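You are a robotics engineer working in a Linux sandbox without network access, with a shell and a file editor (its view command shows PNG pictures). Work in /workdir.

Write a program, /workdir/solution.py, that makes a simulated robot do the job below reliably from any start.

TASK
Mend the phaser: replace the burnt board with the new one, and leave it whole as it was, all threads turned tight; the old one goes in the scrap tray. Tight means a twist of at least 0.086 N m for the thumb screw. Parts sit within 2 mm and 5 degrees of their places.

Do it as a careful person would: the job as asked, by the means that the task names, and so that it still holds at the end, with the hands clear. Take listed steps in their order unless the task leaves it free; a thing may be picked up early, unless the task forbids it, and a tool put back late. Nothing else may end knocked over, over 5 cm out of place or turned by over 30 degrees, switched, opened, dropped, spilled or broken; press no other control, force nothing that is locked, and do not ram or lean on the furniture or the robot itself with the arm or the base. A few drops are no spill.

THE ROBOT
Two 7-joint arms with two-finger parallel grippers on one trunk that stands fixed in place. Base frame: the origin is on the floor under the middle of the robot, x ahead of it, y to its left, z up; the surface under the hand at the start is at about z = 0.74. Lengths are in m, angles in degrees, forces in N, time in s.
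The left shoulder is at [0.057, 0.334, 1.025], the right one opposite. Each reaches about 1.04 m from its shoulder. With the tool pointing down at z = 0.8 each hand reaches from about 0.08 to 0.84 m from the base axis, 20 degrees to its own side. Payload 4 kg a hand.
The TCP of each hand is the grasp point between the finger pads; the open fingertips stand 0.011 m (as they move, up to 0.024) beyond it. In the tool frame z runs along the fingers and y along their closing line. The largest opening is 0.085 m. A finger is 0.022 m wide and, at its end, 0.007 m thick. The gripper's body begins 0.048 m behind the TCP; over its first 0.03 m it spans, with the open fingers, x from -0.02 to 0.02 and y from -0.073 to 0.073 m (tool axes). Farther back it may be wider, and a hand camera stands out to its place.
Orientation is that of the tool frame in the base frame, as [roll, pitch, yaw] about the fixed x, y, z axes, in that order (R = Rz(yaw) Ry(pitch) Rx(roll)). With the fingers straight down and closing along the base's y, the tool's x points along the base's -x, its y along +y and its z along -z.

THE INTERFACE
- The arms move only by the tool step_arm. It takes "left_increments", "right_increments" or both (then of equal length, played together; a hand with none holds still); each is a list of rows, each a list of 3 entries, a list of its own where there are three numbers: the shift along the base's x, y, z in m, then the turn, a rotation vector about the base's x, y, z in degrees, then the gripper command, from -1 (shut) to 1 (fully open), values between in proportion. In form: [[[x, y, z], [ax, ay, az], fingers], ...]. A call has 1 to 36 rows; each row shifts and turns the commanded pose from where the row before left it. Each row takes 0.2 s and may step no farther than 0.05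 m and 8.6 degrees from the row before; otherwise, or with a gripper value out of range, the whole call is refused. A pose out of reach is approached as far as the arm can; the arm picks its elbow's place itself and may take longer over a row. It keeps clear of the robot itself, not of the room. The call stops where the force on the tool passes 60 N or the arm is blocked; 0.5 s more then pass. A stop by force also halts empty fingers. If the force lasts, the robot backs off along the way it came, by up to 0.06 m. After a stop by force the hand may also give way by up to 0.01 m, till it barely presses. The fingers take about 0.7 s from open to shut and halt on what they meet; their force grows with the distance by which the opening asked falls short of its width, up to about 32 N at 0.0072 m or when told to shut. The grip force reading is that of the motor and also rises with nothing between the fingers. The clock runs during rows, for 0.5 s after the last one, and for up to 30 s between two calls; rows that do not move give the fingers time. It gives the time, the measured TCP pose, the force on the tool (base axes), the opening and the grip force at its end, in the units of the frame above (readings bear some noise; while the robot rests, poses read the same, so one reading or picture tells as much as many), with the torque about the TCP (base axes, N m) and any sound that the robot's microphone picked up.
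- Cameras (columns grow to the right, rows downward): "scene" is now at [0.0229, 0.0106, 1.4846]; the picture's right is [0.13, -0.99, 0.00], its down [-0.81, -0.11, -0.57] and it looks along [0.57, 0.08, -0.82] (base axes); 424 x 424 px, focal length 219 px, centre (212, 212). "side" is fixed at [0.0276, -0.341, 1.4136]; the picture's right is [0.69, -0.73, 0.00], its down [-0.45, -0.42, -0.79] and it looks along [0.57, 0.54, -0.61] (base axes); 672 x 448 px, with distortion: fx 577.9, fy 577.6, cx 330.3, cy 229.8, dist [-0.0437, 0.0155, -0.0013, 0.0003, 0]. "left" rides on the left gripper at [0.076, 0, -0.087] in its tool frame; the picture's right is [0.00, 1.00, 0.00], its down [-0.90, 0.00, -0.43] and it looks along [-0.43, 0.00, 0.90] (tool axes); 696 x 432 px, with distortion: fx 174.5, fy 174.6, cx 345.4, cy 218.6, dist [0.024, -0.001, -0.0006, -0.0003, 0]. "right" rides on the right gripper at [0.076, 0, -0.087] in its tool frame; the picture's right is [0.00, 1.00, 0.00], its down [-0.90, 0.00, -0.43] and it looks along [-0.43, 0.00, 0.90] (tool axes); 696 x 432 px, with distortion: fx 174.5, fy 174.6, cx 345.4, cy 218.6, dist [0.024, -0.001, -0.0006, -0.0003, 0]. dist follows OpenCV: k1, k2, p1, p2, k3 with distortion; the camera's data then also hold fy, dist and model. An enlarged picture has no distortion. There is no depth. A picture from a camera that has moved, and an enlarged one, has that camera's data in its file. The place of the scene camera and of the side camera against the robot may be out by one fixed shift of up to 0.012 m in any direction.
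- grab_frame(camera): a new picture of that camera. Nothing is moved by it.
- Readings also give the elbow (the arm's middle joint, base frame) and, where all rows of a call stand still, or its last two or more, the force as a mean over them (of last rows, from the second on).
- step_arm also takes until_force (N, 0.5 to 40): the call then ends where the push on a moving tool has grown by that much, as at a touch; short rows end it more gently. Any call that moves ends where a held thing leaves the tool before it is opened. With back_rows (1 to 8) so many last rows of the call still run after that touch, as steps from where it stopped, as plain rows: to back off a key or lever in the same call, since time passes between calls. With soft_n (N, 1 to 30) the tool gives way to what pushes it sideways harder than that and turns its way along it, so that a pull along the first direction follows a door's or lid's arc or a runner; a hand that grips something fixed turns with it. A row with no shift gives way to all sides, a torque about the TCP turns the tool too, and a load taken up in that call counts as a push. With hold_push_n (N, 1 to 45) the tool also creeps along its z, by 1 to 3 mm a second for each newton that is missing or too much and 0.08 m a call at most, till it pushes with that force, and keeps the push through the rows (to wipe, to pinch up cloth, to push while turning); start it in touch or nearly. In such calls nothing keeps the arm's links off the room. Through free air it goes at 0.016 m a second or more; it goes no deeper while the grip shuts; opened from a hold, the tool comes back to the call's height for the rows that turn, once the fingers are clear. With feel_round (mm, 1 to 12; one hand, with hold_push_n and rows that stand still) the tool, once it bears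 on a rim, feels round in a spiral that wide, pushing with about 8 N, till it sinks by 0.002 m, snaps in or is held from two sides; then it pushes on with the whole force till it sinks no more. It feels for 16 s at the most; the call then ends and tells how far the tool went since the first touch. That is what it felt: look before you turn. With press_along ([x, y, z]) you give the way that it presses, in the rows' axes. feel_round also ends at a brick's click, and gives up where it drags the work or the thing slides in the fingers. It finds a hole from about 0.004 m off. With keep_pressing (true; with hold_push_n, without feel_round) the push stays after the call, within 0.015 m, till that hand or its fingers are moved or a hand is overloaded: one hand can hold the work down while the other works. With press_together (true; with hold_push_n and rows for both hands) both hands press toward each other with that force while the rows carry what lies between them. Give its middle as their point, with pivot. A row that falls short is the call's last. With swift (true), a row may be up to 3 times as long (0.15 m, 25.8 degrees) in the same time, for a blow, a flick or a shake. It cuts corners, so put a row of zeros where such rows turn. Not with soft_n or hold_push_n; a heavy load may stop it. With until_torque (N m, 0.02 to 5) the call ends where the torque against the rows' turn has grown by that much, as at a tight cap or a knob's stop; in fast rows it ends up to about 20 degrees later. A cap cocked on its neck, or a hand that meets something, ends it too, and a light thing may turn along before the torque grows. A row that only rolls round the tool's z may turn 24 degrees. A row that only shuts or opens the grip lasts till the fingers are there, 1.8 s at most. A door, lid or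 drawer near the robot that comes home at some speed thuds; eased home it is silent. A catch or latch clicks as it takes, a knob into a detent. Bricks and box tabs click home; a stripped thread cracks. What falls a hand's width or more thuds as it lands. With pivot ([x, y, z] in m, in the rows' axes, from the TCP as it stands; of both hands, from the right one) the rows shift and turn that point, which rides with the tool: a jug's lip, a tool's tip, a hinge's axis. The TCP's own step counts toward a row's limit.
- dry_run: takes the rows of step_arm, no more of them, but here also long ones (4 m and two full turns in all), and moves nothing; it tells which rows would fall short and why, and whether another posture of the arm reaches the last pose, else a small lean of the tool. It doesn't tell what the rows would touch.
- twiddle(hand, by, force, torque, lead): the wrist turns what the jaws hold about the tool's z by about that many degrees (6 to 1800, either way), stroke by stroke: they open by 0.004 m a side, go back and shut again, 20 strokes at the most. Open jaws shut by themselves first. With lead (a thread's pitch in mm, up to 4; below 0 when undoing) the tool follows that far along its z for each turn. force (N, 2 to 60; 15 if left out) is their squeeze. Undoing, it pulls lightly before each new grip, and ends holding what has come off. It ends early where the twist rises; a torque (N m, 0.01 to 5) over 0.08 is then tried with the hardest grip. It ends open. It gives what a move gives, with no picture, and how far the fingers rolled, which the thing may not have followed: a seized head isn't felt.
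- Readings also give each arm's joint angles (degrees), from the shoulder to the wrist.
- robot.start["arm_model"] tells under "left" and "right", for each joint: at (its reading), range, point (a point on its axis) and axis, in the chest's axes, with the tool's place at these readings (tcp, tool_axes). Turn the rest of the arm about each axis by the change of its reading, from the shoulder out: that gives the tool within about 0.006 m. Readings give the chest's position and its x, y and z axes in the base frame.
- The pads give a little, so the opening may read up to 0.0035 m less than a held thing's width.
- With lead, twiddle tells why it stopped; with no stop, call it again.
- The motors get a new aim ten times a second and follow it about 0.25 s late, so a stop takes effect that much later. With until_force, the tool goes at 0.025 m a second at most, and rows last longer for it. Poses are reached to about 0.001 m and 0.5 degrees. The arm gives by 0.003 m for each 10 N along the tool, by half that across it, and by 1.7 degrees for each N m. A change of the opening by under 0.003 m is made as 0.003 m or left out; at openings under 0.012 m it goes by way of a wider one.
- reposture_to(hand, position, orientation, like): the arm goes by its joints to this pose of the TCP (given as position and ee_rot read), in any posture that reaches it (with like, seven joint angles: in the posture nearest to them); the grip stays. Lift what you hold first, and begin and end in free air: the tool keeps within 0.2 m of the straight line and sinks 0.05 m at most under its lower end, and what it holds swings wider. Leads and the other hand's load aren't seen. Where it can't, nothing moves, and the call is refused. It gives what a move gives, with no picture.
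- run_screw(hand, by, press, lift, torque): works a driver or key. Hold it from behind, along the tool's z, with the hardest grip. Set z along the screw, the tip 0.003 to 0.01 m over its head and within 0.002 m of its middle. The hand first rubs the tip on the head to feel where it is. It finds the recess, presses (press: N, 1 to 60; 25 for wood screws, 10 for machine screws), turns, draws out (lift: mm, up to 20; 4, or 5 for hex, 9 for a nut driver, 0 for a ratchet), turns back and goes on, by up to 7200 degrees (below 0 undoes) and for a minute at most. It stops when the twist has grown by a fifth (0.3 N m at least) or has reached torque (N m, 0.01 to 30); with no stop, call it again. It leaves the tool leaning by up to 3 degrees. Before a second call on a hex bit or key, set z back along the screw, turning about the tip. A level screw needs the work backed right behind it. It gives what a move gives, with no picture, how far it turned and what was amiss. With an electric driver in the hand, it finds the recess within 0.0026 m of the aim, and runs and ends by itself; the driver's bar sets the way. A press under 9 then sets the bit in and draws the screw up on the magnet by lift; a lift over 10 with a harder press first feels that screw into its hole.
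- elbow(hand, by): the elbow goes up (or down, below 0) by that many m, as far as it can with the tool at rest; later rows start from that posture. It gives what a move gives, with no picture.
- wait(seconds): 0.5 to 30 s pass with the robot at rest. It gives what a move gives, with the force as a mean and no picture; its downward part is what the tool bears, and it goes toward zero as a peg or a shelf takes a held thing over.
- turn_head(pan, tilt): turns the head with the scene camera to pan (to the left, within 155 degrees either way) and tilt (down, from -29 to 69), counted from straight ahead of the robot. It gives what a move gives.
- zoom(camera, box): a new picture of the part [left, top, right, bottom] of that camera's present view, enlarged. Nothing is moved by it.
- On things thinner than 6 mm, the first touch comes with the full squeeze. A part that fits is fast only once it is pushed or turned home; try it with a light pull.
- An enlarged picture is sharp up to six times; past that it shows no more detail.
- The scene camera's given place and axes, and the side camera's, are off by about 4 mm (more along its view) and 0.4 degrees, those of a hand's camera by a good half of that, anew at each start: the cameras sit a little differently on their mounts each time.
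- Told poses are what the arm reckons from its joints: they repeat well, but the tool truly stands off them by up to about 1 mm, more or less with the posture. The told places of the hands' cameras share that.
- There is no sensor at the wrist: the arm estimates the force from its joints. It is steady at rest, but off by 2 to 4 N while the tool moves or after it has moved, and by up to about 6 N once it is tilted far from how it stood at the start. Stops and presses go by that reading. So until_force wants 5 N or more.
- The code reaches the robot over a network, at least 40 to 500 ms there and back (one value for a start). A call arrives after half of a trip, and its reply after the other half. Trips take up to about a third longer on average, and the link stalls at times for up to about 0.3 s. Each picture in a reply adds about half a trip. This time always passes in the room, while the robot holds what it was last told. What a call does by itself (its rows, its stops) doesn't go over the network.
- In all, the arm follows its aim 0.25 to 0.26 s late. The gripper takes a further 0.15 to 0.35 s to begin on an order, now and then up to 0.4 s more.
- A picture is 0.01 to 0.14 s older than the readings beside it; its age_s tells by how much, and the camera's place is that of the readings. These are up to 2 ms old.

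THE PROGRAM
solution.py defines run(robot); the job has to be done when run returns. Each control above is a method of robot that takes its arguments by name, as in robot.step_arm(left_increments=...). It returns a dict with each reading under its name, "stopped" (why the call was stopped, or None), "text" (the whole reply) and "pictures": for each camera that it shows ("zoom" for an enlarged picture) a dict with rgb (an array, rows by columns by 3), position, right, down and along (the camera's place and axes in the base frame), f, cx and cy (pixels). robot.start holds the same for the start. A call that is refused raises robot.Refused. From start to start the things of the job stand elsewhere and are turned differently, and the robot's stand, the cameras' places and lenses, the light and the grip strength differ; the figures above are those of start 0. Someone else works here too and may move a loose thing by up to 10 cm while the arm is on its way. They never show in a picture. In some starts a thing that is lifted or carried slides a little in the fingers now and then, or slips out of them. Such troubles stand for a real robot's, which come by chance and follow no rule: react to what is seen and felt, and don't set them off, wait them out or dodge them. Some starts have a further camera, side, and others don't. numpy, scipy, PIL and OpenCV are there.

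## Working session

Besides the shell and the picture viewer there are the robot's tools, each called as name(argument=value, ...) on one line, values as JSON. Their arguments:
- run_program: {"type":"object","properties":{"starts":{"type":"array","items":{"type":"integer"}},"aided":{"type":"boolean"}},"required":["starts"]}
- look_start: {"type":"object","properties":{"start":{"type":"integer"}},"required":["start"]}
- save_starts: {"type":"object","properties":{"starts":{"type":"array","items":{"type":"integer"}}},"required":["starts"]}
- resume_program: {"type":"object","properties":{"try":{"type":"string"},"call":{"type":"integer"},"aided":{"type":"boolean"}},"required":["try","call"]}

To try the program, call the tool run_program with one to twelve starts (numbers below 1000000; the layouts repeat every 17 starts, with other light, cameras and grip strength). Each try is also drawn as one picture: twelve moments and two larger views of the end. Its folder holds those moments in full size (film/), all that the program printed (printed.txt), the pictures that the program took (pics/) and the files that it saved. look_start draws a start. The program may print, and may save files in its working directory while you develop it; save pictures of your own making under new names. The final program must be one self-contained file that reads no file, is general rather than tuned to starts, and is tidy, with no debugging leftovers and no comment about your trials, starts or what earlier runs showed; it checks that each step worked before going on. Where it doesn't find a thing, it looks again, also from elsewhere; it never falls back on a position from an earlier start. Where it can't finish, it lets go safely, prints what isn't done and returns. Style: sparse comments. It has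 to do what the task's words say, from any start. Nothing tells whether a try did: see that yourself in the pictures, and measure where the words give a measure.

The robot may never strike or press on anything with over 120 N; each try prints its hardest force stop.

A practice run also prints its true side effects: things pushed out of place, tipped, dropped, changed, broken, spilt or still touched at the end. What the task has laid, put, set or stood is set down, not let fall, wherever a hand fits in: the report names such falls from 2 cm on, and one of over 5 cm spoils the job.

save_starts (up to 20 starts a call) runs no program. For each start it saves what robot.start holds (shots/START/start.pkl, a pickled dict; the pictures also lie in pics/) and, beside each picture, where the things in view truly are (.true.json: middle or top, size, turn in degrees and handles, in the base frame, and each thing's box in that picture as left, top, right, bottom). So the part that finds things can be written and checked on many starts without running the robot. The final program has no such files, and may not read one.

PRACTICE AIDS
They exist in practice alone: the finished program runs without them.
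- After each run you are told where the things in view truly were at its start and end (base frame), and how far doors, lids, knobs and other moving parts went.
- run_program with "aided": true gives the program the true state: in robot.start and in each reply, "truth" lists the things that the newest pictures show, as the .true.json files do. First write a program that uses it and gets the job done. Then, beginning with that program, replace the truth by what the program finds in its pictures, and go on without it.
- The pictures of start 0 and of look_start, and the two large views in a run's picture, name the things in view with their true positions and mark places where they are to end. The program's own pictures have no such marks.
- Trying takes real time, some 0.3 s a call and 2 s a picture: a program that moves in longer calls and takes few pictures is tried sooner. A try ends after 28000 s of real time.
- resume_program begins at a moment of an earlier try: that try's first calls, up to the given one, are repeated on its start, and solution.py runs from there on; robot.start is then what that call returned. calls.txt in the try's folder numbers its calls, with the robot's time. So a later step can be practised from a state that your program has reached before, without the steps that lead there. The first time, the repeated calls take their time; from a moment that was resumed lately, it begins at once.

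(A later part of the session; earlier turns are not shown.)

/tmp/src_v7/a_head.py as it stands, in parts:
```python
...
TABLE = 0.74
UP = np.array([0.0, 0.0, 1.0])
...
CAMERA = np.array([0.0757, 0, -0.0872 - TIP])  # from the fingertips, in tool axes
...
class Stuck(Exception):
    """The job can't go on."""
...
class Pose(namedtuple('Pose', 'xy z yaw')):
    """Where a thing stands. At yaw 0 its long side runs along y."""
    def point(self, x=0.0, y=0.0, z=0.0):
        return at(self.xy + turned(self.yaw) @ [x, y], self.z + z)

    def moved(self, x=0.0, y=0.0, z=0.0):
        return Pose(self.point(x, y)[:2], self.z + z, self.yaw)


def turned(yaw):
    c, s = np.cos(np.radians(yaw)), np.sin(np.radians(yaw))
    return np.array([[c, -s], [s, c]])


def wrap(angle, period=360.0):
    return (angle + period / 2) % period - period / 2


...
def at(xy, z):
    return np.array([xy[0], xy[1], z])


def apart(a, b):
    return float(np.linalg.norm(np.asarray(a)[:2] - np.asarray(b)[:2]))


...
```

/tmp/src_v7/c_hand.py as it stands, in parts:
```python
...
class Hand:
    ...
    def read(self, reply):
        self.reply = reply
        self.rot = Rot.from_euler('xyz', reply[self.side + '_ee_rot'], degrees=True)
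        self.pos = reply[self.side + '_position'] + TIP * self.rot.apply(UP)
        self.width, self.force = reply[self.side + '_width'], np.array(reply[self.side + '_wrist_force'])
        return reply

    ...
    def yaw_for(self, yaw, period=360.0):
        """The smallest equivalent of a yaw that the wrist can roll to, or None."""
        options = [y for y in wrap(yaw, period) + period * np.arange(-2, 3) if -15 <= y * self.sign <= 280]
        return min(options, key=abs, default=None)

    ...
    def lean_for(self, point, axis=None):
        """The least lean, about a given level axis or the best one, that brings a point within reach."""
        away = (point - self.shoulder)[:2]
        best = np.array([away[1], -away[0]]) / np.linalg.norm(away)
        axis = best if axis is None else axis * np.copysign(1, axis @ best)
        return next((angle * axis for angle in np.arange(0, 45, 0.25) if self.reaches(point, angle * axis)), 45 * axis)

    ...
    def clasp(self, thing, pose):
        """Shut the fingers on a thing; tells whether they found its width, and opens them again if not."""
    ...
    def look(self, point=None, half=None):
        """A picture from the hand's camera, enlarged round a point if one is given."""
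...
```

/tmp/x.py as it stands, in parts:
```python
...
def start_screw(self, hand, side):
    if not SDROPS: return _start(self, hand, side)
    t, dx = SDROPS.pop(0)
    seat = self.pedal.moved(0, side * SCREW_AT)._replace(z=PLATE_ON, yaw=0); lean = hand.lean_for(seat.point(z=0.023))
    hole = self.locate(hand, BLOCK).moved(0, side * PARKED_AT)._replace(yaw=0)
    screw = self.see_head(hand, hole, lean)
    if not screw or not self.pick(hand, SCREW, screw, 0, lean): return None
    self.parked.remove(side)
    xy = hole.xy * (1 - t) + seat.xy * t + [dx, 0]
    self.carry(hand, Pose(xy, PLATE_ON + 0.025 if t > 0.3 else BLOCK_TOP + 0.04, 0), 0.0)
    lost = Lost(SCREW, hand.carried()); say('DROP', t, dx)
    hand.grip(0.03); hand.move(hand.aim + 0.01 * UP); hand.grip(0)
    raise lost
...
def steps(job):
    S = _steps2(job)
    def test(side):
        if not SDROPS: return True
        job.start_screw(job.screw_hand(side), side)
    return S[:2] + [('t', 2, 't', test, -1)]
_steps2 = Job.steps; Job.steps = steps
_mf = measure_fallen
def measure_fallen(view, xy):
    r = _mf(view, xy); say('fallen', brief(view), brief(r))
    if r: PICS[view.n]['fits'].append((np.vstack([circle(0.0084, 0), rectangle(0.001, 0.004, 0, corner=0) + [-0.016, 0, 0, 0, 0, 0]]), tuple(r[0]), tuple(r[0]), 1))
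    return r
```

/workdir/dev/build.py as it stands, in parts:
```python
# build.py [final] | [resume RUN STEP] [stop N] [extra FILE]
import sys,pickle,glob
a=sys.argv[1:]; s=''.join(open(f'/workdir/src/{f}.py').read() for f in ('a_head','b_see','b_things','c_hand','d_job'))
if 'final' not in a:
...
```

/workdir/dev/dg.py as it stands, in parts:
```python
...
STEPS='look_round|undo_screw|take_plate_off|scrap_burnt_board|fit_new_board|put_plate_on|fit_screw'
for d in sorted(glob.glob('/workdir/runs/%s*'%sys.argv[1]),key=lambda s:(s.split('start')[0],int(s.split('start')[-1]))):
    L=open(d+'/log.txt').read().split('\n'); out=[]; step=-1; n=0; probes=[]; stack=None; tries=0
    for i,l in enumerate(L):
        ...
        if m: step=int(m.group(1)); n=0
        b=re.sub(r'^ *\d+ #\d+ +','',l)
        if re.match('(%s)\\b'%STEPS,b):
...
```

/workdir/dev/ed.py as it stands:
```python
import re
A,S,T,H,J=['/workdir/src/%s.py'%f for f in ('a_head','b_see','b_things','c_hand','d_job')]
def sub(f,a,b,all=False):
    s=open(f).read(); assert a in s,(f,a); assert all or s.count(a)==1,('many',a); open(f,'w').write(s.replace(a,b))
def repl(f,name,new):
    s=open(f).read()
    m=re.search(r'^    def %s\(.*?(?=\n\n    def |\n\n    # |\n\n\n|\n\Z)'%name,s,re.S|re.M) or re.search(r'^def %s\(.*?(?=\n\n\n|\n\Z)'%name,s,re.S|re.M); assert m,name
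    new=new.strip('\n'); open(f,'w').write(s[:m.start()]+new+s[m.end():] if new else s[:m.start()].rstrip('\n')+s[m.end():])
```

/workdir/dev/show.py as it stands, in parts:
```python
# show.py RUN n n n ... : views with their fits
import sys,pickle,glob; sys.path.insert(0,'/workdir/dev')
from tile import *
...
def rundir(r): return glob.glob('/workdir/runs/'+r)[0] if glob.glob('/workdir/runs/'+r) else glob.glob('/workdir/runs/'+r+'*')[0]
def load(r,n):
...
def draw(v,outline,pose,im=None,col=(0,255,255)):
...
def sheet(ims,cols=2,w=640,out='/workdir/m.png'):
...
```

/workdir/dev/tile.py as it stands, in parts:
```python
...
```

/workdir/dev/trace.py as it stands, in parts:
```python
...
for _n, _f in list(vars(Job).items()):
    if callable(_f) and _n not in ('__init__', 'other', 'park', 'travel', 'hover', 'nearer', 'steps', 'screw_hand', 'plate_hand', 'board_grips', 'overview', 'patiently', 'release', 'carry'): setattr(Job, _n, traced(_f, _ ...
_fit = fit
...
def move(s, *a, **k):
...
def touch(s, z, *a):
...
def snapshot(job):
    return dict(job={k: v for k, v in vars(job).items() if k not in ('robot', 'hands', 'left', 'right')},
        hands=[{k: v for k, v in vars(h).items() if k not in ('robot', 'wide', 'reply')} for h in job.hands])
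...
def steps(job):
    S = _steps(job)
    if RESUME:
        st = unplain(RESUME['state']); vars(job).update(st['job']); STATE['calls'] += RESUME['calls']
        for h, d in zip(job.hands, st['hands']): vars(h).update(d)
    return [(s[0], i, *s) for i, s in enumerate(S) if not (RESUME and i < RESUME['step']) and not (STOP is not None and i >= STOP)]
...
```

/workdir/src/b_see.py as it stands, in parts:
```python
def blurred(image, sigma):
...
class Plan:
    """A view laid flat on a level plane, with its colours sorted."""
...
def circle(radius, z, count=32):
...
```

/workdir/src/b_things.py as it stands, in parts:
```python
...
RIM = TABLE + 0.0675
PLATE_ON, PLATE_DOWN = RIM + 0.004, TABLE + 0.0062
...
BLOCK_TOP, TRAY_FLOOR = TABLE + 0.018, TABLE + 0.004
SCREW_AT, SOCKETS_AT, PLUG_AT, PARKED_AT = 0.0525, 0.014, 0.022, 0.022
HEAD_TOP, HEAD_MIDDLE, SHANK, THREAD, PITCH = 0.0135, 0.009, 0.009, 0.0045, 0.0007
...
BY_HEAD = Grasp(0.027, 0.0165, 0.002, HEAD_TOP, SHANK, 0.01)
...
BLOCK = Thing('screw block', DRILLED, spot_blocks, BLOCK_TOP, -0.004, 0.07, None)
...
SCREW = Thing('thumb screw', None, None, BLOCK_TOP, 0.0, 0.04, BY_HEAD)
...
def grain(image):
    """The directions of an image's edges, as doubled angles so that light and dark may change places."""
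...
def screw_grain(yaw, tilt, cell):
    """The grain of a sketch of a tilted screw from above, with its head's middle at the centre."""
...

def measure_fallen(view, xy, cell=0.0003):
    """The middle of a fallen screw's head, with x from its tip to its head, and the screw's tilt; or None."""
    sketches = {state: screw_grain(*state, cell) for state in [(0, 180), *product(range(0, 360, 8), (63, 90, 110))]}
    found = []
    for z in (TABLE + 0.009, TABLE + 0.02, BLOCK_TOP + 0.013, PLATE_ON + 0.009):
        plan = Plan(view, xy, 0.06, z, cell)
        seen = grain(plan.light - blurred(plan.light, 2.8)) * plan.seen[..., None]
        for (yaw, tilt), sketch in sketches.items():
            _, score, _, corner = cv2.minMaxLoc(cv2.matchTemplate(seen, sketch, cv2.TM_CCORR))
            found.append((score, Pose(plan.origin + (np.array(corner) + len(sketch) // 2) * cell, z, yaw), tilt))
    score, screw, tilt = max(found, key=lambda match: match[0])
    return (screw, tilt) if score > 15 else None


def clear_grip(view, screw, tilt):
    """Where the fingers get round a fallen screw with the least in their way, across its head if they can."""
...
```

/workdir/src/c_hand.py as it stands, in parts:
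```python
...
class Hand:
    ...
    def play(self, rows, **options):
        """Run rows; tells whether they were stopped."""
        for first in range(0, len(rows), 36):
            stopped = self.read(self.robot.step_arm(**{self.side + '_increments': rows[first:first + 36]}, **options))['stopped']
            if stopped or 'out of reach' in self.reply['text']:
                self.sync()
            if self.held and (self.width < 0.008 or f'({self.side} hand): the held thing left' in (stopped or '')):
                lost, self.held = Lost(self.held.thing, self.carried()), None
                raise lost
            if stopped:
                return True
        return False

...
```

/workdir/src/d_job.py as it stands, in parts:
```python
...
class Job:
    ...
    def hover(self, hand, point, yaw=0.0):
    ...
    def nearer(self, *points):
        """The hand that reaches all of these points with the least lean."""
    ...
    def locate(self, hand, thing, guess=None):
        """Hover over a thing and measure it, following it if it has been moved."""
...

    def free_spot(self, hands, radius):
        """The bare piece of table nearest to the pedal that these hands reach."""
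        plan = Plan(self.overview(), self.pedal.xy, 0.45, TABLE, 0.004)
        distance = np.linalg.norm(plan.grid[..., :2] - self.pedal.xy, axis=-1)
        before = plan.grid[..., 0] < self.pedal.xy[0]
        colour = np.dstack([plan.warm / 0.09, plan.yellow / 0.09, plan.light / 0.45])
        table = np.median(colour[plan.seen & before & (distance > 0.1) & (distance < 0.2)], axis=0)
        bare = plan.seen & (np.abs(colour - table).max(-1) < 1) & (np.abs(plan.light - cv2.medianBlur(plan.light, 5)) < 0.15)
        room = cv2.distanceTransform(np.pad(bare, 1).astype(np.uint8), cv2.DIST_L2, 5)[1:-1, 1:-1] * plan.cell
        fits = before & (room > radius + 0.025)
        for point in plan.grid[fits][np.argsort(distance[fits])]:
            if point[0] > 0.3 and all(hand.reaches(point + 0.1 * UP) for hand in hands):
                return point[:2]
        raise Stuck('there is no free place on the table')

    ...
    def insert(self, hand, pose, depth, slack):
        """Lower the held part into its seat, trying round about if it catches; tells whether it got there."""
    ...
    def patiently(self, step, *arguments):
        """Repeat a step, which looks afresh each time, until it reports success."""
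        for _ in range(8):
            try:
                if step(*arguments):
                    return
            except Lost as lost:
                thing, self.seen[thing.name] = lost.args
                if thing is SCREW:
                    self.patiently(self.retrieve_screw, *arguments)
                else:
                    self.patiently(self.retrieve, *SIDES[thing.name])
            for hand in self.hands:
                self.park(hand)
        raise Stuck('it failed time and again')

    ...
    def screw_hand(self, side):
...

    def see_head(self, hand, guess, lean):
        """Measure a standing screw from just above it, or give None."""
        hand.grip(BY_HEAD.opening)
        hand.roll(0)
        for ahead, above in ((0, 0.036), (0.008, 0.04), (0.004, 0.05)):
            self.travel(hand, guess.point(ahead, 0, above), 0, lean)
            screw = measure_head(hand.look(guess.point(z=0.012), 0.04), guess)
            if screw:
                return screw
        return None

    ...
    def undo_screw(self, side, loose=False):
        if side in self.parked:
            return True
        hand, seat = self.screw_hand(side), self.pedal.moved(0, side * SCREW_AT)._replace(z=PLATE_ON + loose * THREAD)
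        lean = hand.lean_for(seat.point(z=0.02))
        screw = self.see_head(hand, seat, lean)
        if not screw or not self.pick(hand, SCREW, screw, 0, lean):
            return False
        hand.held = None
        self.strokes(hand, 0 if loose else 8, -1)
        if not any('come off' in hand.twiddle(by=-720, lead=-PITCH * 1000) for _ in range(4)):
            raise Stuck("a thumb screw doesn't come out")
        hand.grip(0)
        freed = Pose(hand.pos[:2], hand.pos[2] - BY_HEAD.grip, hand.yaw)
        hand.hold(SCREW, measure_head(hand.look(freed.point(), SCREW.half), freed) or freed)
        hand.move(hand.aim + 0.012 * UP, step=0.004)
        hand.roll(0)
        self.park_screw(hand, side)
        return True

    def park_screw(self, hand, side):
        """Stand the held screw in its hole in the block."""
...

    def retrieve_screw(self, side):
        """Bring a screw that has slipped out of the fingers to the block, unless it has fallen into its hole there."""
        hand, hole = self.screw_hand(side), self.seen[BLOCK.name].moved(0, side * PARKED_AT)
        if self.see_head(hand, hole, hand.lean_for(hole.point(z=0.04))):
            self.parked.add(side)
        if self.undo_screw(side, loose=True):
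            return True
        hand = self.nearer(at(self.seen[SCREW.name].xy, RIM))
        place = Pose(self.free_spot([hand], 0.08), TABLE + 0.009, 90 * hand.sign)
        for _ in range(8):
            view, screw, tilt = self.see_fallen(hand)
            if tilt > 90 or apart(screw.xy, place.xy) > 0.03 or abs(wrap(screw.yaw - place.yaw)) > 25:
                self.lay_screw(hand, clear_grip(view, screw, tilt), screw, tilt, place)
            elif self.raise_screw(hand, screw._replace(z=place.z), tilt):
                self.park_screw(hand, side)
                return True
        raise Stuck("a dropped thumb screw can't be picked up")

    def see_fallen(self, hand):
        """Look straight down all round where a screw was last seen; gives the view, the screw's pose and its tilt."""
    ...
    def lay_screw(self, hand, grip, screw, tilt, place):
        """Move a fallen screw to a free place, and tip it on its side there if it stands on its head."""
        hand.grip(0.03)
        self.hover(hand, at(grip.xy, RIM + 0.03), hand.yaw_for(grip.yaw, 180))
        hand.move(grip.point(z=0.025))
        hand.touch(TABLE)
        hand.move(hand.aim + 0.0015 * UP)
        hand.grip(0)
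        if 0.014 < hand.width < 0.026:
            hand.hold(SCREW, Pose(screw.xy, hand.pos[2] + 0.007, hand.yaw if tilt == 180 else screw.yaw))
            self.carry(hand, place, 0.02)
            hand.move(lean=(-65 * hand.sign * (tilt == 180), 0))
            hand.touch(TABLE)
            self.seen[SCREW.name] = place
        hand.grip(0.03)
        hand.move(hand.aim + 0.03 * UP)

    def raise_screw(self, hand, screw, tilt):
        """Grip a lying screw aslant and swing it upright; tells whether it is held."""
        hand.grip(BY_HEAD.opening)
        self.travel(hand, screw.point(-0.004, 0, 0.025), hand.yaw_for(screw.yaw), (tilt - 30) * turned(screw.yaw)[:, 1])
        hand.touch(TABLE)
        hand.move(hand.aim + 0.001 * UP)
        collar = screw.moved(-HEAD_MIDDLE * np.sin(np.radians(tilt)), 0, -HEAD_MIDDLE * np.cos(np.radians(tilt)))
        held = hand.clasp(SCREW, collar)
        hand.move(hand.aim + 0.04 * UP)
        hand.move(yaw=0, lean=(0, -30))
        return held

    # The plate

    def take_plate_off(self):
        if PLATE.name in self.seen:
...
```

```bash
cd /workdir && cat > /tmp/e3.py <<'EOF'
import sys; sys.path.insert(0,'/workdir/dev')
from ed import *
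repl(T,'measure_fallen','''
def measure_fallen(view, xy, other, cell=0.0003):
    """The middle of a fallen screw's head, with x from its tip to its head, and its tilt; or None. Skips the other screw."""
    sketches = {state: screw_grain(*state, cell) for state in [(0, 0), (0, 180), *product(range(0, 360, 8), (63, 90, 110))]}
    found, skipped = [], Rot.align_vectors([UP], [other - view.position])[0]
    for z in (TABLE + 0.009, TABLE + 0.02, BLOCK_TOP + 0.009, BLOCK_TOP + 0.02, PLATE_ON + 0.009, PLATE_ON + 0.02):
        plan = Plan(view, xy, 0.06, z, cell)
        clear = np.linalg.norm(np.cross(plan.grid - other, sight), axis=-1) > 0.011
        seen = grain(plan.light - blurred(plan.light, 2.8)) * (plan.seen & clear)[..., None]
        for (yaw, tilt), sketch in sketches.items():
            _, score, _, corner = cv2.minMaxLoc(cv2.matchTemplate(seen, sketch, cv2.TM_CCORR))
            found.append((score, Pose(plan.origin + (np.array(corner) + len(sketch) // 2) * cell, z, yaw), tilt))
    score, screw, tilt = max(found, key=lambda match: match[0])
    return (screw, tilt) if score > 14.5 else None
'''.replace("found, skipped = [], Rot.align_vectors([UP], [other - view.position])[0]","found, sight = [], (other - view.position) / np.linalg.norm(other - view.position)"))
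EOF
python /tmp/e3.py; cat > /tmp/s6.py <<'EOF'
import sys,time; sys.path.insert(0,'/workdir/dev')
from show import *
src=open('/workdir/src/b_things.py').read().replace("return (screw, tilt) if score > 14.5 else None","return score,screw,tilt"); exec(src)
ims=[]
for r,other in (('076_start8',[0.55,-0.058,0.82]),('076_start12',[0.599,-0.008,0.82])):
  L=open(rundir(r)+'/log.txt').read()
  import re
  for n in map(int,re.findall(r'fallen v(\d+)',L)):
    v,p=load(r,n); xy=v.position[:2]; s,pose,tilt=measure_fallen(v,xy,np.array(other))
    P=Plan(v,pose.xy,0.03,pose.z,0.0003); im=np.clip(np.exp(P.logs)-12,0,255).astype(np.uint8).copy()
    px=lambda q: np.round((q[:2]-P.origin)/P.cell).astype(np.int32)
    cv2.line(im,px(pose.point()),px(pose.point(-0.018)),(0,255,255),1)
    cv2.putText(im,'%s %d >%d'%(r[9:],n,tilt),(5,20),0,0.6,(255,255,0),2); cv2.putText(im,'%.1f z%.0f'%(s,pose.z*1000),(5,190),0,0.7,(255,255,0),2); ims.append(im)
sheet(ims,10,140)
EOF
time python /tmp/s6.py
```

```text
real	4m48.856s
user	4m45.466s
sys	0m3.678s
```

View /workdir/m.png

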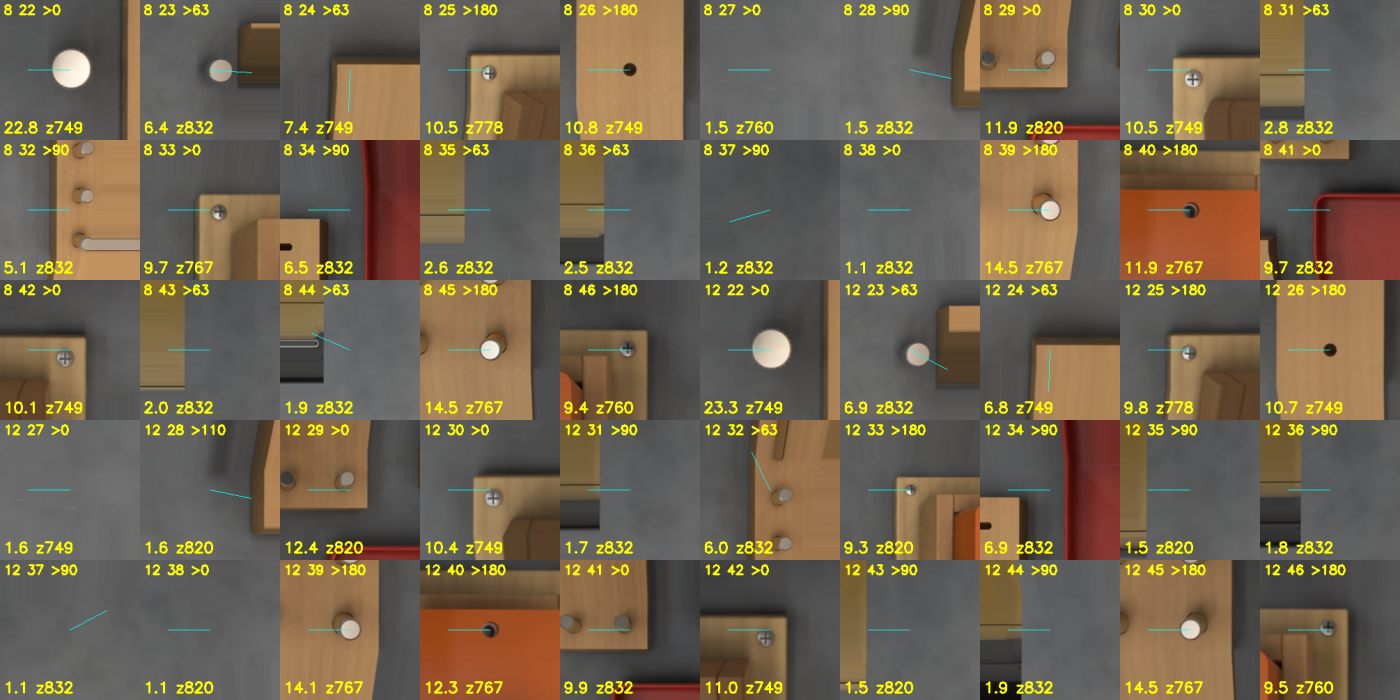

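```bash
cd /workdir && cat > /tmp/e4.py <<'EOF'
import sys; sys.path.insert(0,'/workdir/dev')
from ed import *
sub(T,"(TABLE + 0.009, TABLE + 0.02, BLOCK_TOP + 0.009, BLOCK_TOP + 0.02, PLATE_ON + 0.009, PLATE_ON + 0.02)","(TABLE + 0.009, BLOCK_TOP + 0.012, PLATE_ON + 0.011)")
sub(T,"score > 14.5","score > 15")
sub(J,"""    def see_head(self, hand, guess, lean):
""","""    def seat(self, side):
        return self.pedal.moved(0, side * SCREW_AT)._replace(z=PLATE_ON, yaw=0)

    def berth(self, side):
        return self.seen[BLOCK.name].moved(0, side * PARKED_AT)._replace(yaw=0)

    def see_head(self, hand, guess, lean):
""")
sub(J,"self.pedal.moved(0, side * SCREW_AT)._replace(z=PLATE_ON + loose * THREAD)","self.seat(side).moved(z=loose * THREAD)")
sub(J,"""        seat = self.pedal.moved(0, side * SCREW_AT)._replace(z=PLATE_ON, yaw=0)
        lean = hand.lean_for(seat.point(z=0.023))
        screw = self.see_head(hand, self.locate(hand, BLOCK).moved(0, side * PARKED_AT)._replace(yaw=0), lean)
""","""        seat = self.seat(side)
        lean = hand.lean_for(seat.point(z=0.023))
        self.locate(hand, BLOCK)
        screw = self.see_head(hand, self.berth(side), lean)
""")
repl(J,'retrieve_screw','''
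    def retrieve_screw(self, side):
        """Bring a screw that has slipped out of the fingers to the block, unless it has fallen into its hole there."""
        hand = self.screw_hand(side)
        if self.see_head(hand, self.berth(side), hand.lean_for(self.berth(side).point(z=0.04))):
            self.parked.add(side)
        if self.undo_screw(side, loose=True):
            return True
        hand = self.nearer(at(self.seen[SCREW.name].xy, RIM))
        place = Pose(self.free_spot([hand], 0.08), TABLE + 0.009, 90 * hand.sign)
        for _ in range(8):
            view, screw, tilt = self.see_fallen(hand, self.berth(-side) if -side in self.parked else self.seat(-side))
            if apart(screw.xy, place.xy) > 0.03 or tilt > 90 or (tilt and abs(wrap(screw.yaw - place.yaw)) > 25):
                self.lay_screw(hand, clear_grip(view, screw, tilt), screw, tilt, place)
            elif self.raise_screw(hand, screw, tilt):
                self.park_screw(hand, side)
                return True
        raise Stuck("a dropped thumb screw can't be picked up")
''')
repl(J,'see_fallen','''
    def see_fallen(self, hand, other):
        """Look straight down all round where a screw was last seen; gives the view, the screw's pose and its tilt."""
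        for offset in sorted(product(0.07 * np.arange(-2, 3), repeat=2), key=np.linalg.norm):
            xy = self.seen[SCREW.name].xy + offset
            if xy[0] < self.pedal.xy[0] + 0.1 and xy[1] > self.pedal.xy[1] - 0.24:
                self.hover(hand, at(xy + [0, hand.sign * CAMERA[0]], RIM + 0.03), 90 * hand.sign)
                view = hand.look(at(xy, TABLE), 0.1)
                found = measure_fallen(view, xy, other.point(z=HEAD_MIDDLE))
                if found:
                    self.seen[SCREW.name] = found[0]
                    return view, *found
        raise Stuck("a dropped thumb screw can't be found")
''')
sub(J,"hand.yaw if tilt == 180 else screw.yaw","screw.yaw if tilt % 180 else hand.yaw")
repl(J,'raise_screw','''
    def raise_screw(self, hand, screw, tilt):
        """Grip a screw on the table, aslant if it is lying, and swing it upright; tells whether it is held."""
        out, up = np.sin(np.radians(tilt)), np.cos(np.radians(tilt))
        base = screw.moved(-HEAD_MIDDLE * out)._replace(z=TABLE + max(0.0085 - 0.007 * up, SHANK * up))
        grip, slant = base.point(0.004 * out, 0, 0.002), min(tilt, 30)
        hand.grip(BY_HEAD.opening)
        self.hover(hand, grip + 0.04 * UP, hand.yaw_for(screw.yaw))
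        hand.move(grip + 0.02 * UP, lean=(tilt - slant) * turned(screw.yaw)[:, 1])
        hand.touch(grip[2])
        held = hand.clasp(SCREW, base)
        hand.move(hand.aim + 0.04 * UP)
        hand.move(yaw=0, lean=(0, -slant))
        return held
''')
EOF
python /tmp/e4.py; sed -i 's/def measure_fallen(view, xy):/def measure_fallen(view, xy, o):/; s/_mf(view, xy)/_mf(view, xy, o)/' dev/x_sdrop.py; sed -i "s/'screw_hand', 'plate_hand'/'screw_hand', 'seat', 'berth', 'plate_hand'/" dev/trace.py; sed -i "s/if k not in ('robot', 'hands', 'left', 'right')}/if k not in ('robot', 'hands', 'left', 'right', 'parked')}/; s/^        for h, d in zip(job.hands, st\['hands'\]): vars(h).update(d)/&\n        job.parked = {2: {-1}, 8: {-1}}.get(RESUME['step'], {-1, 1} if RESUME['step'] > 2 else set())/" dev/trace.py
(echo "SDROPS=[(0.1,-0.05),(0.5,0),(0.1,0.003),(0.8,0),(0.65,0.0)]"; cat dev/x_sdrop.py | sed 's/return S\[:2\] + /return [s for s in S if s[1] < 2] + /') > /tmp/x.py; python dev/build.py resume 076_start8 2 extra /tmp/x.py
```

```text
resume 076_start8 call 74
```

resume_program(try="076_start8", call=74, aided=true)

```text
start 8: the program ran to its end; ended at 473 s after 182 calls; force stops 0; side effects: none; picture: runs/077_start8/film.png
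truly, at the start (base frame, m): back plate middle [0.55, -0.11, 0.813], turned -90.0 degrees; new board middle [0.425, -0.056, 0.752], turned 94.0 degrees; thumb screw middle [0.55, -0.057, 0.813], turned -90.0 degrees; thumb screw middle [0.55, -0.162, 0.813], turned -90.0 degrees; scrap top [0.612, -0.293, 0.744], turned -90.0 degrees; screw block middle [0.505, -0.28, 0.749], turned -90.0 degrees; pole piece middle [0.532, -0.396, 0.759], turned -90.0 degrees; pole piece middle [0.568, -0.396, 0.759], turned -90.0 degrees; pole piece middle [0.532, -0.428, 0.759], turned -90.0 degrees; phaser pedal middle [0.55, -0.11, 0.783], turned -90.0 degrees; pole piece middle [0.568, -0.428, 0.759], turned -90.0 degrees; scrap tray middle [0.612, -0.293, 0.751], turned -90.0 degrees; pole piece middle [0.532, -0.46, 0.759], turned -90.0 degrees; pole block middle [0.55, -0.444, 0.748], turned -90.0 degrees; pole piece middle [0.568, -0.46, 0.759], turned -90.0 degrees; pole piece middle [0.532, -0.492, 0.759], turned -90.0 degrees
truly, at the end (base frame, m): back plate middle [0.55, -0.11, 0.813], turned -90.0 degrees; new board middle [0.425, -0.056, 0.752], turned 94.0 degrees; thumb screw middle [0.55, -0.058, 0.813], turned -96.0 degrees; thumb screw middle [0.548, 0.087, 0.748], turned -179.0 degrees; scrap top [0.612, -0.293, 0.744], turned -90.0 degrees; ukulele neck middle [0.41, 0.498, 0.767], turned -90.0 degrees; bush nut middle [0.495, 0.349, 0.752], turned -39.0 degrees; bush nut middle [0.495, 0.391, 0.752], turned -56.0 degrees; neck stand middle [0.41, 0.482, 0.748], turned -90.0 degrees; bush nut middle [0.495, 0.433, 0.752], turned -73.0 degrees; bone top nut middle [0.515, 0.301, 0.753], turned 0.0 degrees; pole piece middle [0.532, -0.396, 0.759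], turned -90.0 degrees; bush washer middle [0.533, 0.349, 0.757], turned -90.0 degrees; bush washer middle [0.533, 0.391, 0.757], turned -90.0 degrees; screw block middle [0.505, -0.28, 0.749], turned -90.0 degrees; fittings board middle [0.515, 0.385, 0.748], turned -90.0 degrees
Stopped: a dropped thumb screw can't be picked up. Not done: t.
ran through at 473 s
```

```bash
cd /workdir && cat > dev/sd.sh <<'EOF'
#!/bin/bash
# sd.sh RUN : digest of screw drop tests
python - "$1" <<'PY'
import sys,glob,re
for d in sorted(glob.glob('/workdir/runs/%s*'%sys.argv[1])):
    print('##',d[14:]); last=''
    L=open(d+'/log.txt').read().split('\n'); k=next((i for i,l in enumerate(L) if 'DROP' in l),0)
    for l in L[k:]:
        b=re.sub(r'^ *\d+ #\d+ +','',l)
        if b.startswith('T v'): last=[s for s in b.split('; ') if 'thumb' in s and ' 813 ' not in s]; continue
        if re.match('DROP|retrieve_screw|lay_screw|raise_screw|park_screw|insert|over goal|LOST|.*Stuck|.*Error|Trace',b) or 'out of reach' in b or re.match('head.*<.*from',b): print(l[:150])
        if re.match('fallen',b): print(l[:110],last)
PY
EOF
chmod +x dev/sd.sh; dev/sd.sh 077
```

```text
## 077_start8
  199 #90  DROP 0.1 -0.05
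  202 #93  retrieve_screw  -1
  222 #115    fallen v10 (<457.8 -288.1 749.0 y0.0> 0) ['thumb 459 -289 751 y180 t0']
  222 #115   lay_screw  R <457.8 -288.1 749.0 y-20.0> <457.8 -288.1 749.0 y0.0> 0 <387.6 -195.7 749.0 y-90.0>
  242 #124    LOST in lay_screw (thumb screw <387.2 -195.3 798.1 y-90.1>)
  242 #124   LOST in retrieve_screw (thumb screw <387.2 -195.3 798.1 y-90.1>)
  242 #124  retrieve_screw  -1
  263 #147    fallen v18 (<391.7 -197.1 749.0 y120.0> 90) ['thumb 396 -202 748 y117 t90']
  263 #147   lay_screw  R <391.7 -197.1 749.0 y120.0> <391.7 -197.1 749.0 y120.0> 90 <547.6 80.3 749.0 y-90.0>
  298 #164    fallen v19 (<547.6 80.6 749.0 y272.0> 90) ['thumb 548 87 748 y-89 t90']
  298 #164   raise_screw  R <547.6 80.6 749.0 y272.0> 90
  322 #177    fallen v20 (<547.3 80.6 749.0 y272.0> 90) ['thumb 548 87 748 y-89 t90']
  322 #177   raise_screw  R <547.3 80.6 749.0 y272.0> 90
  345 #190    fallen v21 (<547.0 80.9 749.0 y272.0> 90) ['thumb 548 87 748 y-89 t90']
  345 #190   raise_screw  R <547.0 80.9 749.0 y272.0> 90
  369 #203    fallen v22 (<547.3 80.6 749.0 y272.0> 90) ['thumb 548 87 748 y-89 t90']
  369 #203   raise_screw  R <547.3 80.6 749.0 y272.0> 90
  392 #216    fallen v23 (<546.7 80.6 749.0 y272.0> 90) ['thumb 548 87 748 y-89 t90']
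  392 #216   raise_screw  R <546.7 80.6 749.0 y272.0> 90
  415 #229    fallen v24 (<547.3 80.6 749.0 y272.0> 90) ['thumb 548 87 748 y-89 t90']
  415 #229   raise_screw  R <547.3 80.6 749.0 y272.0> 90
  439 #242    fallen v25 (<547.3 80.6 749.0 y272.0> 90) ['thumb 548 87 748 y-89 t90']
  439 #242   raise_screw  R <547.3 80.6 749.0 y272.0> 90
  457 #251  <run_path>.Stuck: a dropped thumb screw can't be picked up
  457 #251  <run_path>.Stuck: a dropped thumb screw can't be picked up
  457 #251  <run_path>.Stuck: a dropped thumb screw can't be picked up
```

```bash
cd /workdir && grep -v " T v" runs/077_start8/log.txt | sed -n '/ 222 #115/,/ 322 #177/p' | cut -c1-260; python dev/show.py 077_start8 10 17 18 19 >/dev/null
```

```text
  222 #115    fallen v10 (<457.8 -288.1 749.0 y0.0> 0)
  222 #115   -> (v10 <457.8 -288.1 749.0 y0.0> 0)
  222 #115   lay_screw  R <457.8 -288.1 749.0 y-20.0> <457.8 -288.1 749.0 y0.0> 0 <387.6 -195.7 749.0 y-90.0>
  236 #121    * r {'until_force': 6} [ 457.1 -288.1  740.7] [-179.8, 0.1, 160.0] F [2.5, 0.1, 1.8] w 0.03 
  242 #124    * r {} [ 386.8 -194.7  791.1] [-179.9, 0.1, 89.9] F [1.4, -1.1, 0.9] w 0.0 stopped in row 15 (right hand): the held thing left the tool; the commanded pose is now the measured one
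  242 #124    LOST in lay_screw (thumb screw <387.2 -195.3 798.1 y-90.1>)
  242 #124   LOST in retrieve_screw (thumb screw <387.2 -195.3 798.1 y-90.1>)
  242 #124  retrieve_screw  -1
  242 #124   see_head  R <504.9 -301.6 758.0 y0.0> [0.0000 -0.0000]
  247 #128    head v11 None from <504.9 -301.6 758.0 y0.0>
  248 #130    head v12 None from <504.9 -301.6 758.0 y0.0>
  249 #132    head v13 None from <504.9 -301.6 758.0 y0.0>
  249 #132   undo_screw  -1
  249 #132    see_head  R <549.7 -162.2 816.0 y0.0> [0.0000 -0.0000]
  252 #135     head v14 None from <549.7 -162.2 816.0 y0.0>
  253 #137     head v15 None from <549.7 -162.2 816.0 y0.0>
  254 #139     head v16 None from <549.7 -162.2 816.0 y0.0>
  254 #139   -> False
  254 #139   free_spot  (R) 0.08
  256 #140    home r [-62, 51, -119, 104, 44, 102, 122]
  258 #143   -> [0.5476 0.0803]
  258 #143   see_fallen  R <549.4 -57.2 811.5 y0.0>
  263 #147    fallen v18 (<391.7 -197.1 749.0 y120.0> 90)
  263 #147   -> (v18 <391.7 -197.1 749.0 y120.0> 90)
  263 #147   lay_screw  R <391.7 -197.1 749.0 y120.0> <391.7 -197.1 749.0 y120.0> 90 <547.6 80.3 749.0 y-90.0>
  274 #151    * r {'until_force': 6} [ 391.5 -196.9  739.6] [180.0, 0.1, 120.1] F [1.2, -0.2, -0.1] w 0.03 
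  289 #157    * r {'until_force': 6} [547.7  80.1 741.7] [-179.8, 0.1, -89.9] F [1.0, -1.3, 5.6] w 0.0163 
  293 #160   see_fallen  R <549.4 -57.2 811.5 y0.0>
  298 #164    fallen v19 (<547.6 80.6 749.0 y272.0> 90)
  298 #164   -> (v19 <547.6 80.6 749.0 y272.0> 90)
  298 #164   raise_screw  R <547.6 80.6 749.0 y272.0> 90
  308 #168    * r {'until_force': 6} [550.6  71.7 779.2] [177.6, -53.1, 93.5] F [-0.4, -2.6, 1.2] w 0.0271 stopped in row 3 (right hand): the force on the tool changed
  309 #169    * r {'until_force': 6} [551.7  71.3 778.9] [177.1, -53.9, 93.7] F [-1.4, -2.6, 0.4] w 0.0271 stopped in row 4 (right hand): the force on the tool changed
  317 #173   -> False
  317 #173   see_fallen  R <549.4 -57.2 811.5 y0.0>
  322 #177    fallen v20 (<547.3 80.6 749.0 y272.0> 90)
```

View /workdir/runs/077_start8/film.png

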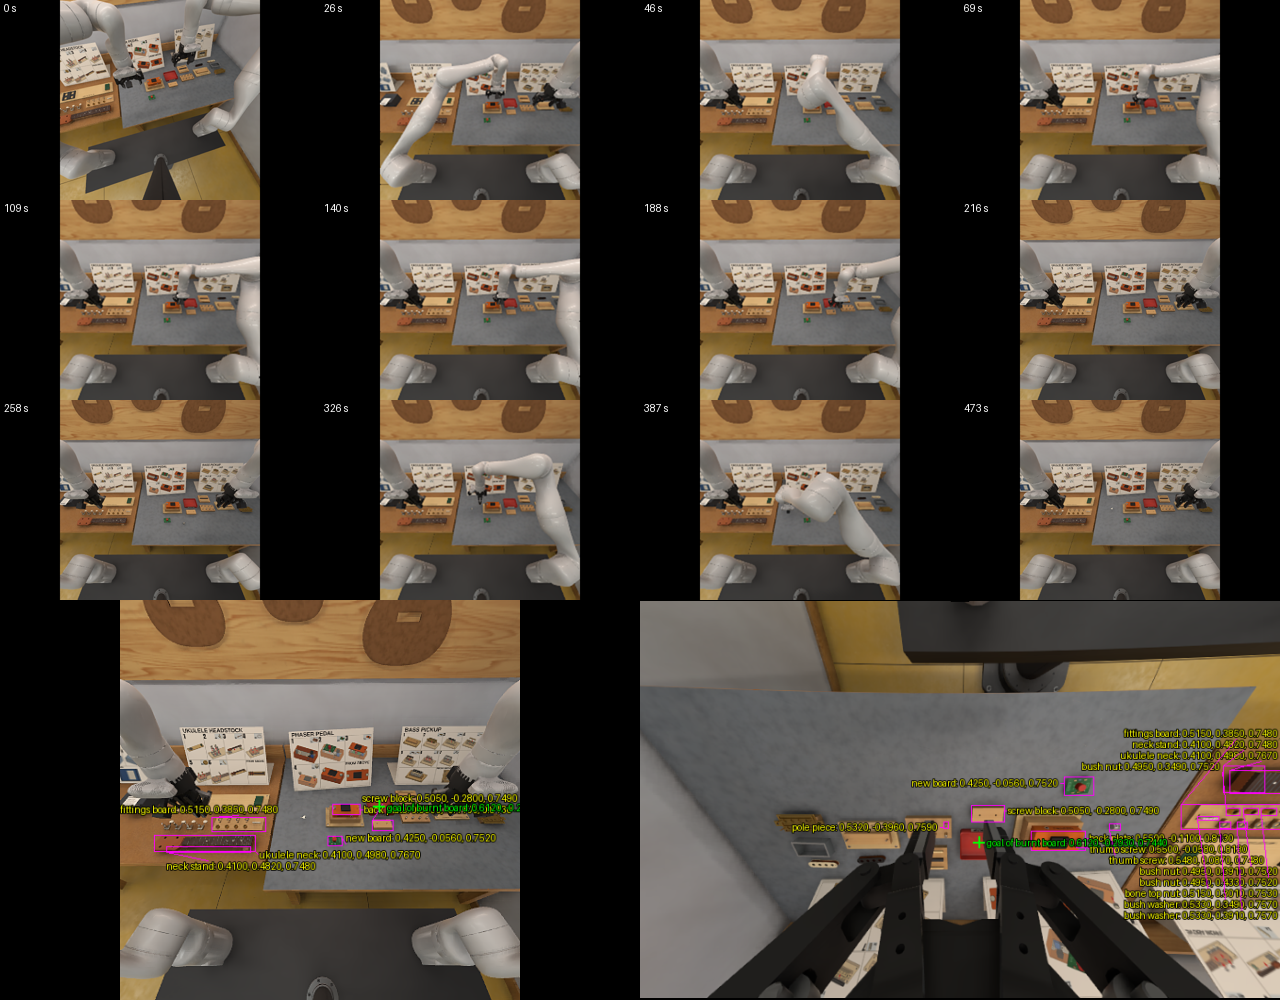

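```bash
cd /workdir && cat > /tmp/e5.py <<'EOF'
import sys; sys.path.insert(0,'/workdir/dev')
from ed import *
sub(J,'''    def free_spot(self, hands, radius):
        """The bare piece of table nearest to the pedal that these hands reach."""''','''    def free_spot(self, hands, radius, ahead=0.0):
        """The bare piece of table nearest to the pedal, at least so far in front of it, that these hands reach."""''')
sub(J,"before = plan.grid[..., 0] < self.pedal.xy[0]\n","before = plan.grid[..., 0] < self.pedal.xy[0] - ahead\n")
sub(J,"""        hand = self.nearer(at(self.seen[SCREW.name].xy, RIM))
        place = Pose(self.free_spot([hand], 0.08),""","""        hand = self.nearer(at(self.seen[SCREW.name].xy, RIM), self.berth(side).point())
        place = Pose(self.free_spot([hand], 0.07, 0.13),""")
sub(J," and xy[1] > self.pedal.xy[1] - 0.24","")
sub(T,"found.append((score, Pose(","found.append((score - 2 * (tilt % 180 == 0), Pose(")
EOF
python /tmp/e5.py; python dev/build.py resume 076_start8 2 extra /tmp/x.py
```

```text
resume 076_start8 call 74
```

resume_program(try="076_start8", call=74, aided=true)

```text
start 8: the program ran to its end; ended at 679 s after 376 calls; force stops 0; side effects: none; picture: runs/078_start8/film.png
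truly, at the start (base frame, m): back plate middle [0.55, -0.11, 0.813], turned -90.0 degrees; new board middle [0.425, -0.056, 0.752], turned 94.0 degrees; thumb screw middle [0.55, -0.057, 0.813], turned -90.0 degrees; thumb screw middle [0.55, -0.162, 0.813], turned -90.0 degrees; scrap top [0.612, -0.293, 0.744], turned -90.0 degrees; screw block middle [0.505, -0.28, 0.749], turned -90.0 degrees; pole piece middle [0.532, -0.396, 0.759], turned -90.0 degrees; pole piece middle [0.568, -0.396, 0.759], turned -90.0 degrees; pole piece middle [0.532, -0.428, 0.759], turned -90.0 degrees; phaser pedal middle [0.55, -0.11, 0.783], turned -90.0 degrees; pole piece middle [0.568, -0.428, 0.759], turned -90.0 degrees; scrap tray middle [0.612, -0.293, 0.751], turned -90.0 degrees; pole piece middle [0.532, -0.46, 0.759], turned -90.0 degrees; pole block middle [0.55, -0.444, 0.748], turned -90.0 degrees; pole piece middle [0.568, -0.46, 0.759], turned -90.0 degrees; pole piece middle [0.532, -0.492, 0.759], turned -90.0 degrees
truly, at the end (base frame, m): back plate middle [0.55, -0.11, 0.813], turned -90.0 degrees; new board middle [0.507, -0.304, 0.77], turned -3.0 degrees; thumb screw middle [0.55, -0.058, 0.813], turned -90.0 degrees; thumb screw middle [0.516, -0.227, 0.746], turned -133.0 degrees; scrap top [0.612, -0.293, 0.744], turned -90.0 degrees; ukulele neck middle [0.41, 0.498, 0.767], turned -90.0 degrees; bush nut middle [0.495, 0.349, 0.752], turned -39.0 degrees; bush nut middle [0.495, 0.391, 0.752], turned -56.0 degrees; neck stand middle [0.41, 0.482, 0.748], turned -90.0 degrees; bush nut middle [0.495, 0.433, 0.752], turned -73.0 degrees; bone top nut middle [0.515, 0.301, 0.753], turned 0.0 degrees; pole piece middle [0.532, -0.396, 0.759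], turned -90.0 degrees; bush washer middle [0.533, 0.349, 0.757], turned -90.0 degrees; bush washer middle [0.533, 0.391, 0.757], turned -90.0 degrees; fittings board middle [0.515, 0.385, 0.748], turned -90.0 degrees; screw block middle [0.507, -0.28, 0.749], turned -91.0 degrees
Stopped: a thumb screw doesn't go into the block. Not done: t.
ran through at 679 s
```

```bash
cd /workdir && dev/sd.sh 078
```

```text
## 078_start8
  202 #93  DROP 0.1 -0.05
  205 #96  retrieve_screw  -1
  225 #118    fallen v10 (<459.2 -288.3 749.0 y0.0> 0) ['thumb 460 -289 752 y180 t0']
  225 #118   lay_screw  R <459.2 -288.3 749.0 y-20.0> <459.2 -288.3 749.0 y0.0> 0 <399.6 -187.7 749.0 y-90.0>
  255 #134    fallen v11 (<398.7 -188.0 749.0 y0.0> 0) ['thumb 399 -188 752 y107 t0']
  255 #134   raise_screw  R <398.7 -188.0 749.0 y0.0> 0
  272 #143   park_screw  R -1
  274 #146     head v13 <506.3 -302.2 803.0 y0.0> from <504.6 -302.1 803.0 y0.0>
  274 #146    insert  R <505.0 -302.0 758.0 y0.0> 0.009 0.0045
  284 #153     over goal thum 0.1
  294 #162   head v15 <505.9 -301.3 758.0 y0.0> from <505.4 -301.8 758.0 y0.0>
  298 #166   head v16 <505.2 -301.1 758.0 y0.0> from <505.9 -301.3 758.0 y0.0>
  305 #172  DROP 0.5 0
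  309 #175  retrieve_screw  -1
  328 #197    fallen v24 None ['thumb 516 -227 746 y-43 t63']
  334 #199    fallen v25 None ['thumb 516 -227 746 y-43 t63']
  339 #201    fallen v26 None ['thumb 516 -227 746 y-43 t63']
  344 #203    fallen v27 None ['thumb 516 -227 746 y-43 t63']
  350 #205    fallen v28 None ['thumb 516 -227 746 y-43 t63']
  355 #207    fallen v29 None ['thumb 516 -227 746 y-43 t63']
  361 #209    fallen v30 None ['thumb 516 -227 746 y-43 t63']
  367 #211    fallen v31 None ['thumb 516 -227 746 y-43 t63']
  372 #213    fallen v32 None ['thumb 516 -227 746 y-43 t63']
  378 #215    fallen v33 None ['thumb 516 -227 746 y-43 t63']
  384 #217    fallen v34 None ['thumb 516 -227 746 y-43 t63']
  390 #219    fallen v35 None ['thumb 516 -227 746 y-43 t63']
  397 #221    fallen v36 None ['thumb 516 -227 746 y-43 t63']
  402 #223    fallen v37 None ['thumb 516 -227 746 y-43 t63']
  408 #225    fallen v38 None ['thumb 516 -227 746 y-43 t63']
  415 #227    fallen v39 (<425.5 -58.3 770.0 y0.0> 0) ['thumb 516 -227 746 y-43 t63']
  415 #227   lay_screw  R <425.5 -58.3 770.0 y10.0> <425.5 -58.3 770.0 y0.0> 0 <399.6 -187.7 749.0 y-90.0>
  449 #245    fallen v40 (<398.4 -187.7 770.0 y0.0> 0) ['thumb 516 -227 746 y-43 t63']
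  449 #245   raise_screw  R <398.4 -187.7 770.0 y0.0> 0
  466 #254   park_screw  R -1
  476 #265    insert  R <504.3 -303.5 758.0 y0.0> 0.009 0.0045
  485 #272     over goal thum 8.8
  492 #279     over goal thum 8.8
  500 #286     over goal thum 8.9
  507 #293     over goal thum 9.1
  515 #300     over goal thum 9.0
  522 #307     over goal thum 8.0
  527 #311     over goal thum 9.1
  534 #318     over goal thum 8.9
  539 #322     over goal thum 8.9
  549 #334    insert  R <504.6 -303.1 758.0 y0.0> 0.009 0.0045
  555 #338     over goal thum 8.9
  561 #343     over goal thum 9.0
  567 #349     over goal thum 8.8
  575 #356     over goal thum 8.9
  580 #360     over goal thum 8.9
  584 #364     over goal thum 8.6
  592 #371     over goal thum 8.6
  599 #378     over goal thum 9.0
  607 #385     over goal thum 8.6
  617 #397    insert  R <506.0 -302.9 758.0 y0.0> 0.009 0.0045
  626 #404     over goal thum 9.0
  630 #408     over goal thum 8.9
  635 #412     over goal thum 8.8
  640 #416     over goal thum 8.7
  644 #420     over goal thum 8.8
  649 #424     over goal thum 8.3
  656 #431     over goal thum 8.7
  662 #436     over goal thum 8.8
  670 #443     over goal thum 8.8
  670 #444  <run_path>.Stuck: a thumb screw doesn't go into the block
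  670 #444  <run_path>.Stuck: a thumb screw doesn't go into the block
```

```bash
cd /workdir && cat > /tmp/s7.py <<'EOF'
import sys,time; sys.path.insert(0,'/workdir/dev')
from show import *
src=open('/workdir/src/b_things.py').read().replace("return (screw, tilt) if score > 15 else None","return score,screw,tilt"); exec(src)
ims=[]
r=sys.argv[1]
for n in map(int,sys.argv[2:]):
    v,p=load(r,n); xy=v.position[:2]; s,pose,tilt=measure_fallen(v,xy,np.array([0.55,-0.058,0.82]))
    im=draw(v,circle(0.0084,0),pose)
    cv2.putText(im,'%s %d >%d %.1f %s'%(r[9:],n,tilt,s,np.round(pose.point()*1000)),(5,20),0,0.6,(255,255,0),2); ims.append(im); print(v.position)
sheet(ims,2,640)
EOF
python /tmp/s7.py 078_start8 24 25 26 39
```

```text
[ 0.53 -0.23  0.94]
[ 0.46 -0.23  0.95]
[ 0.53 -0.3   0.95]
[ 0.46 -0.09  0.94]
```

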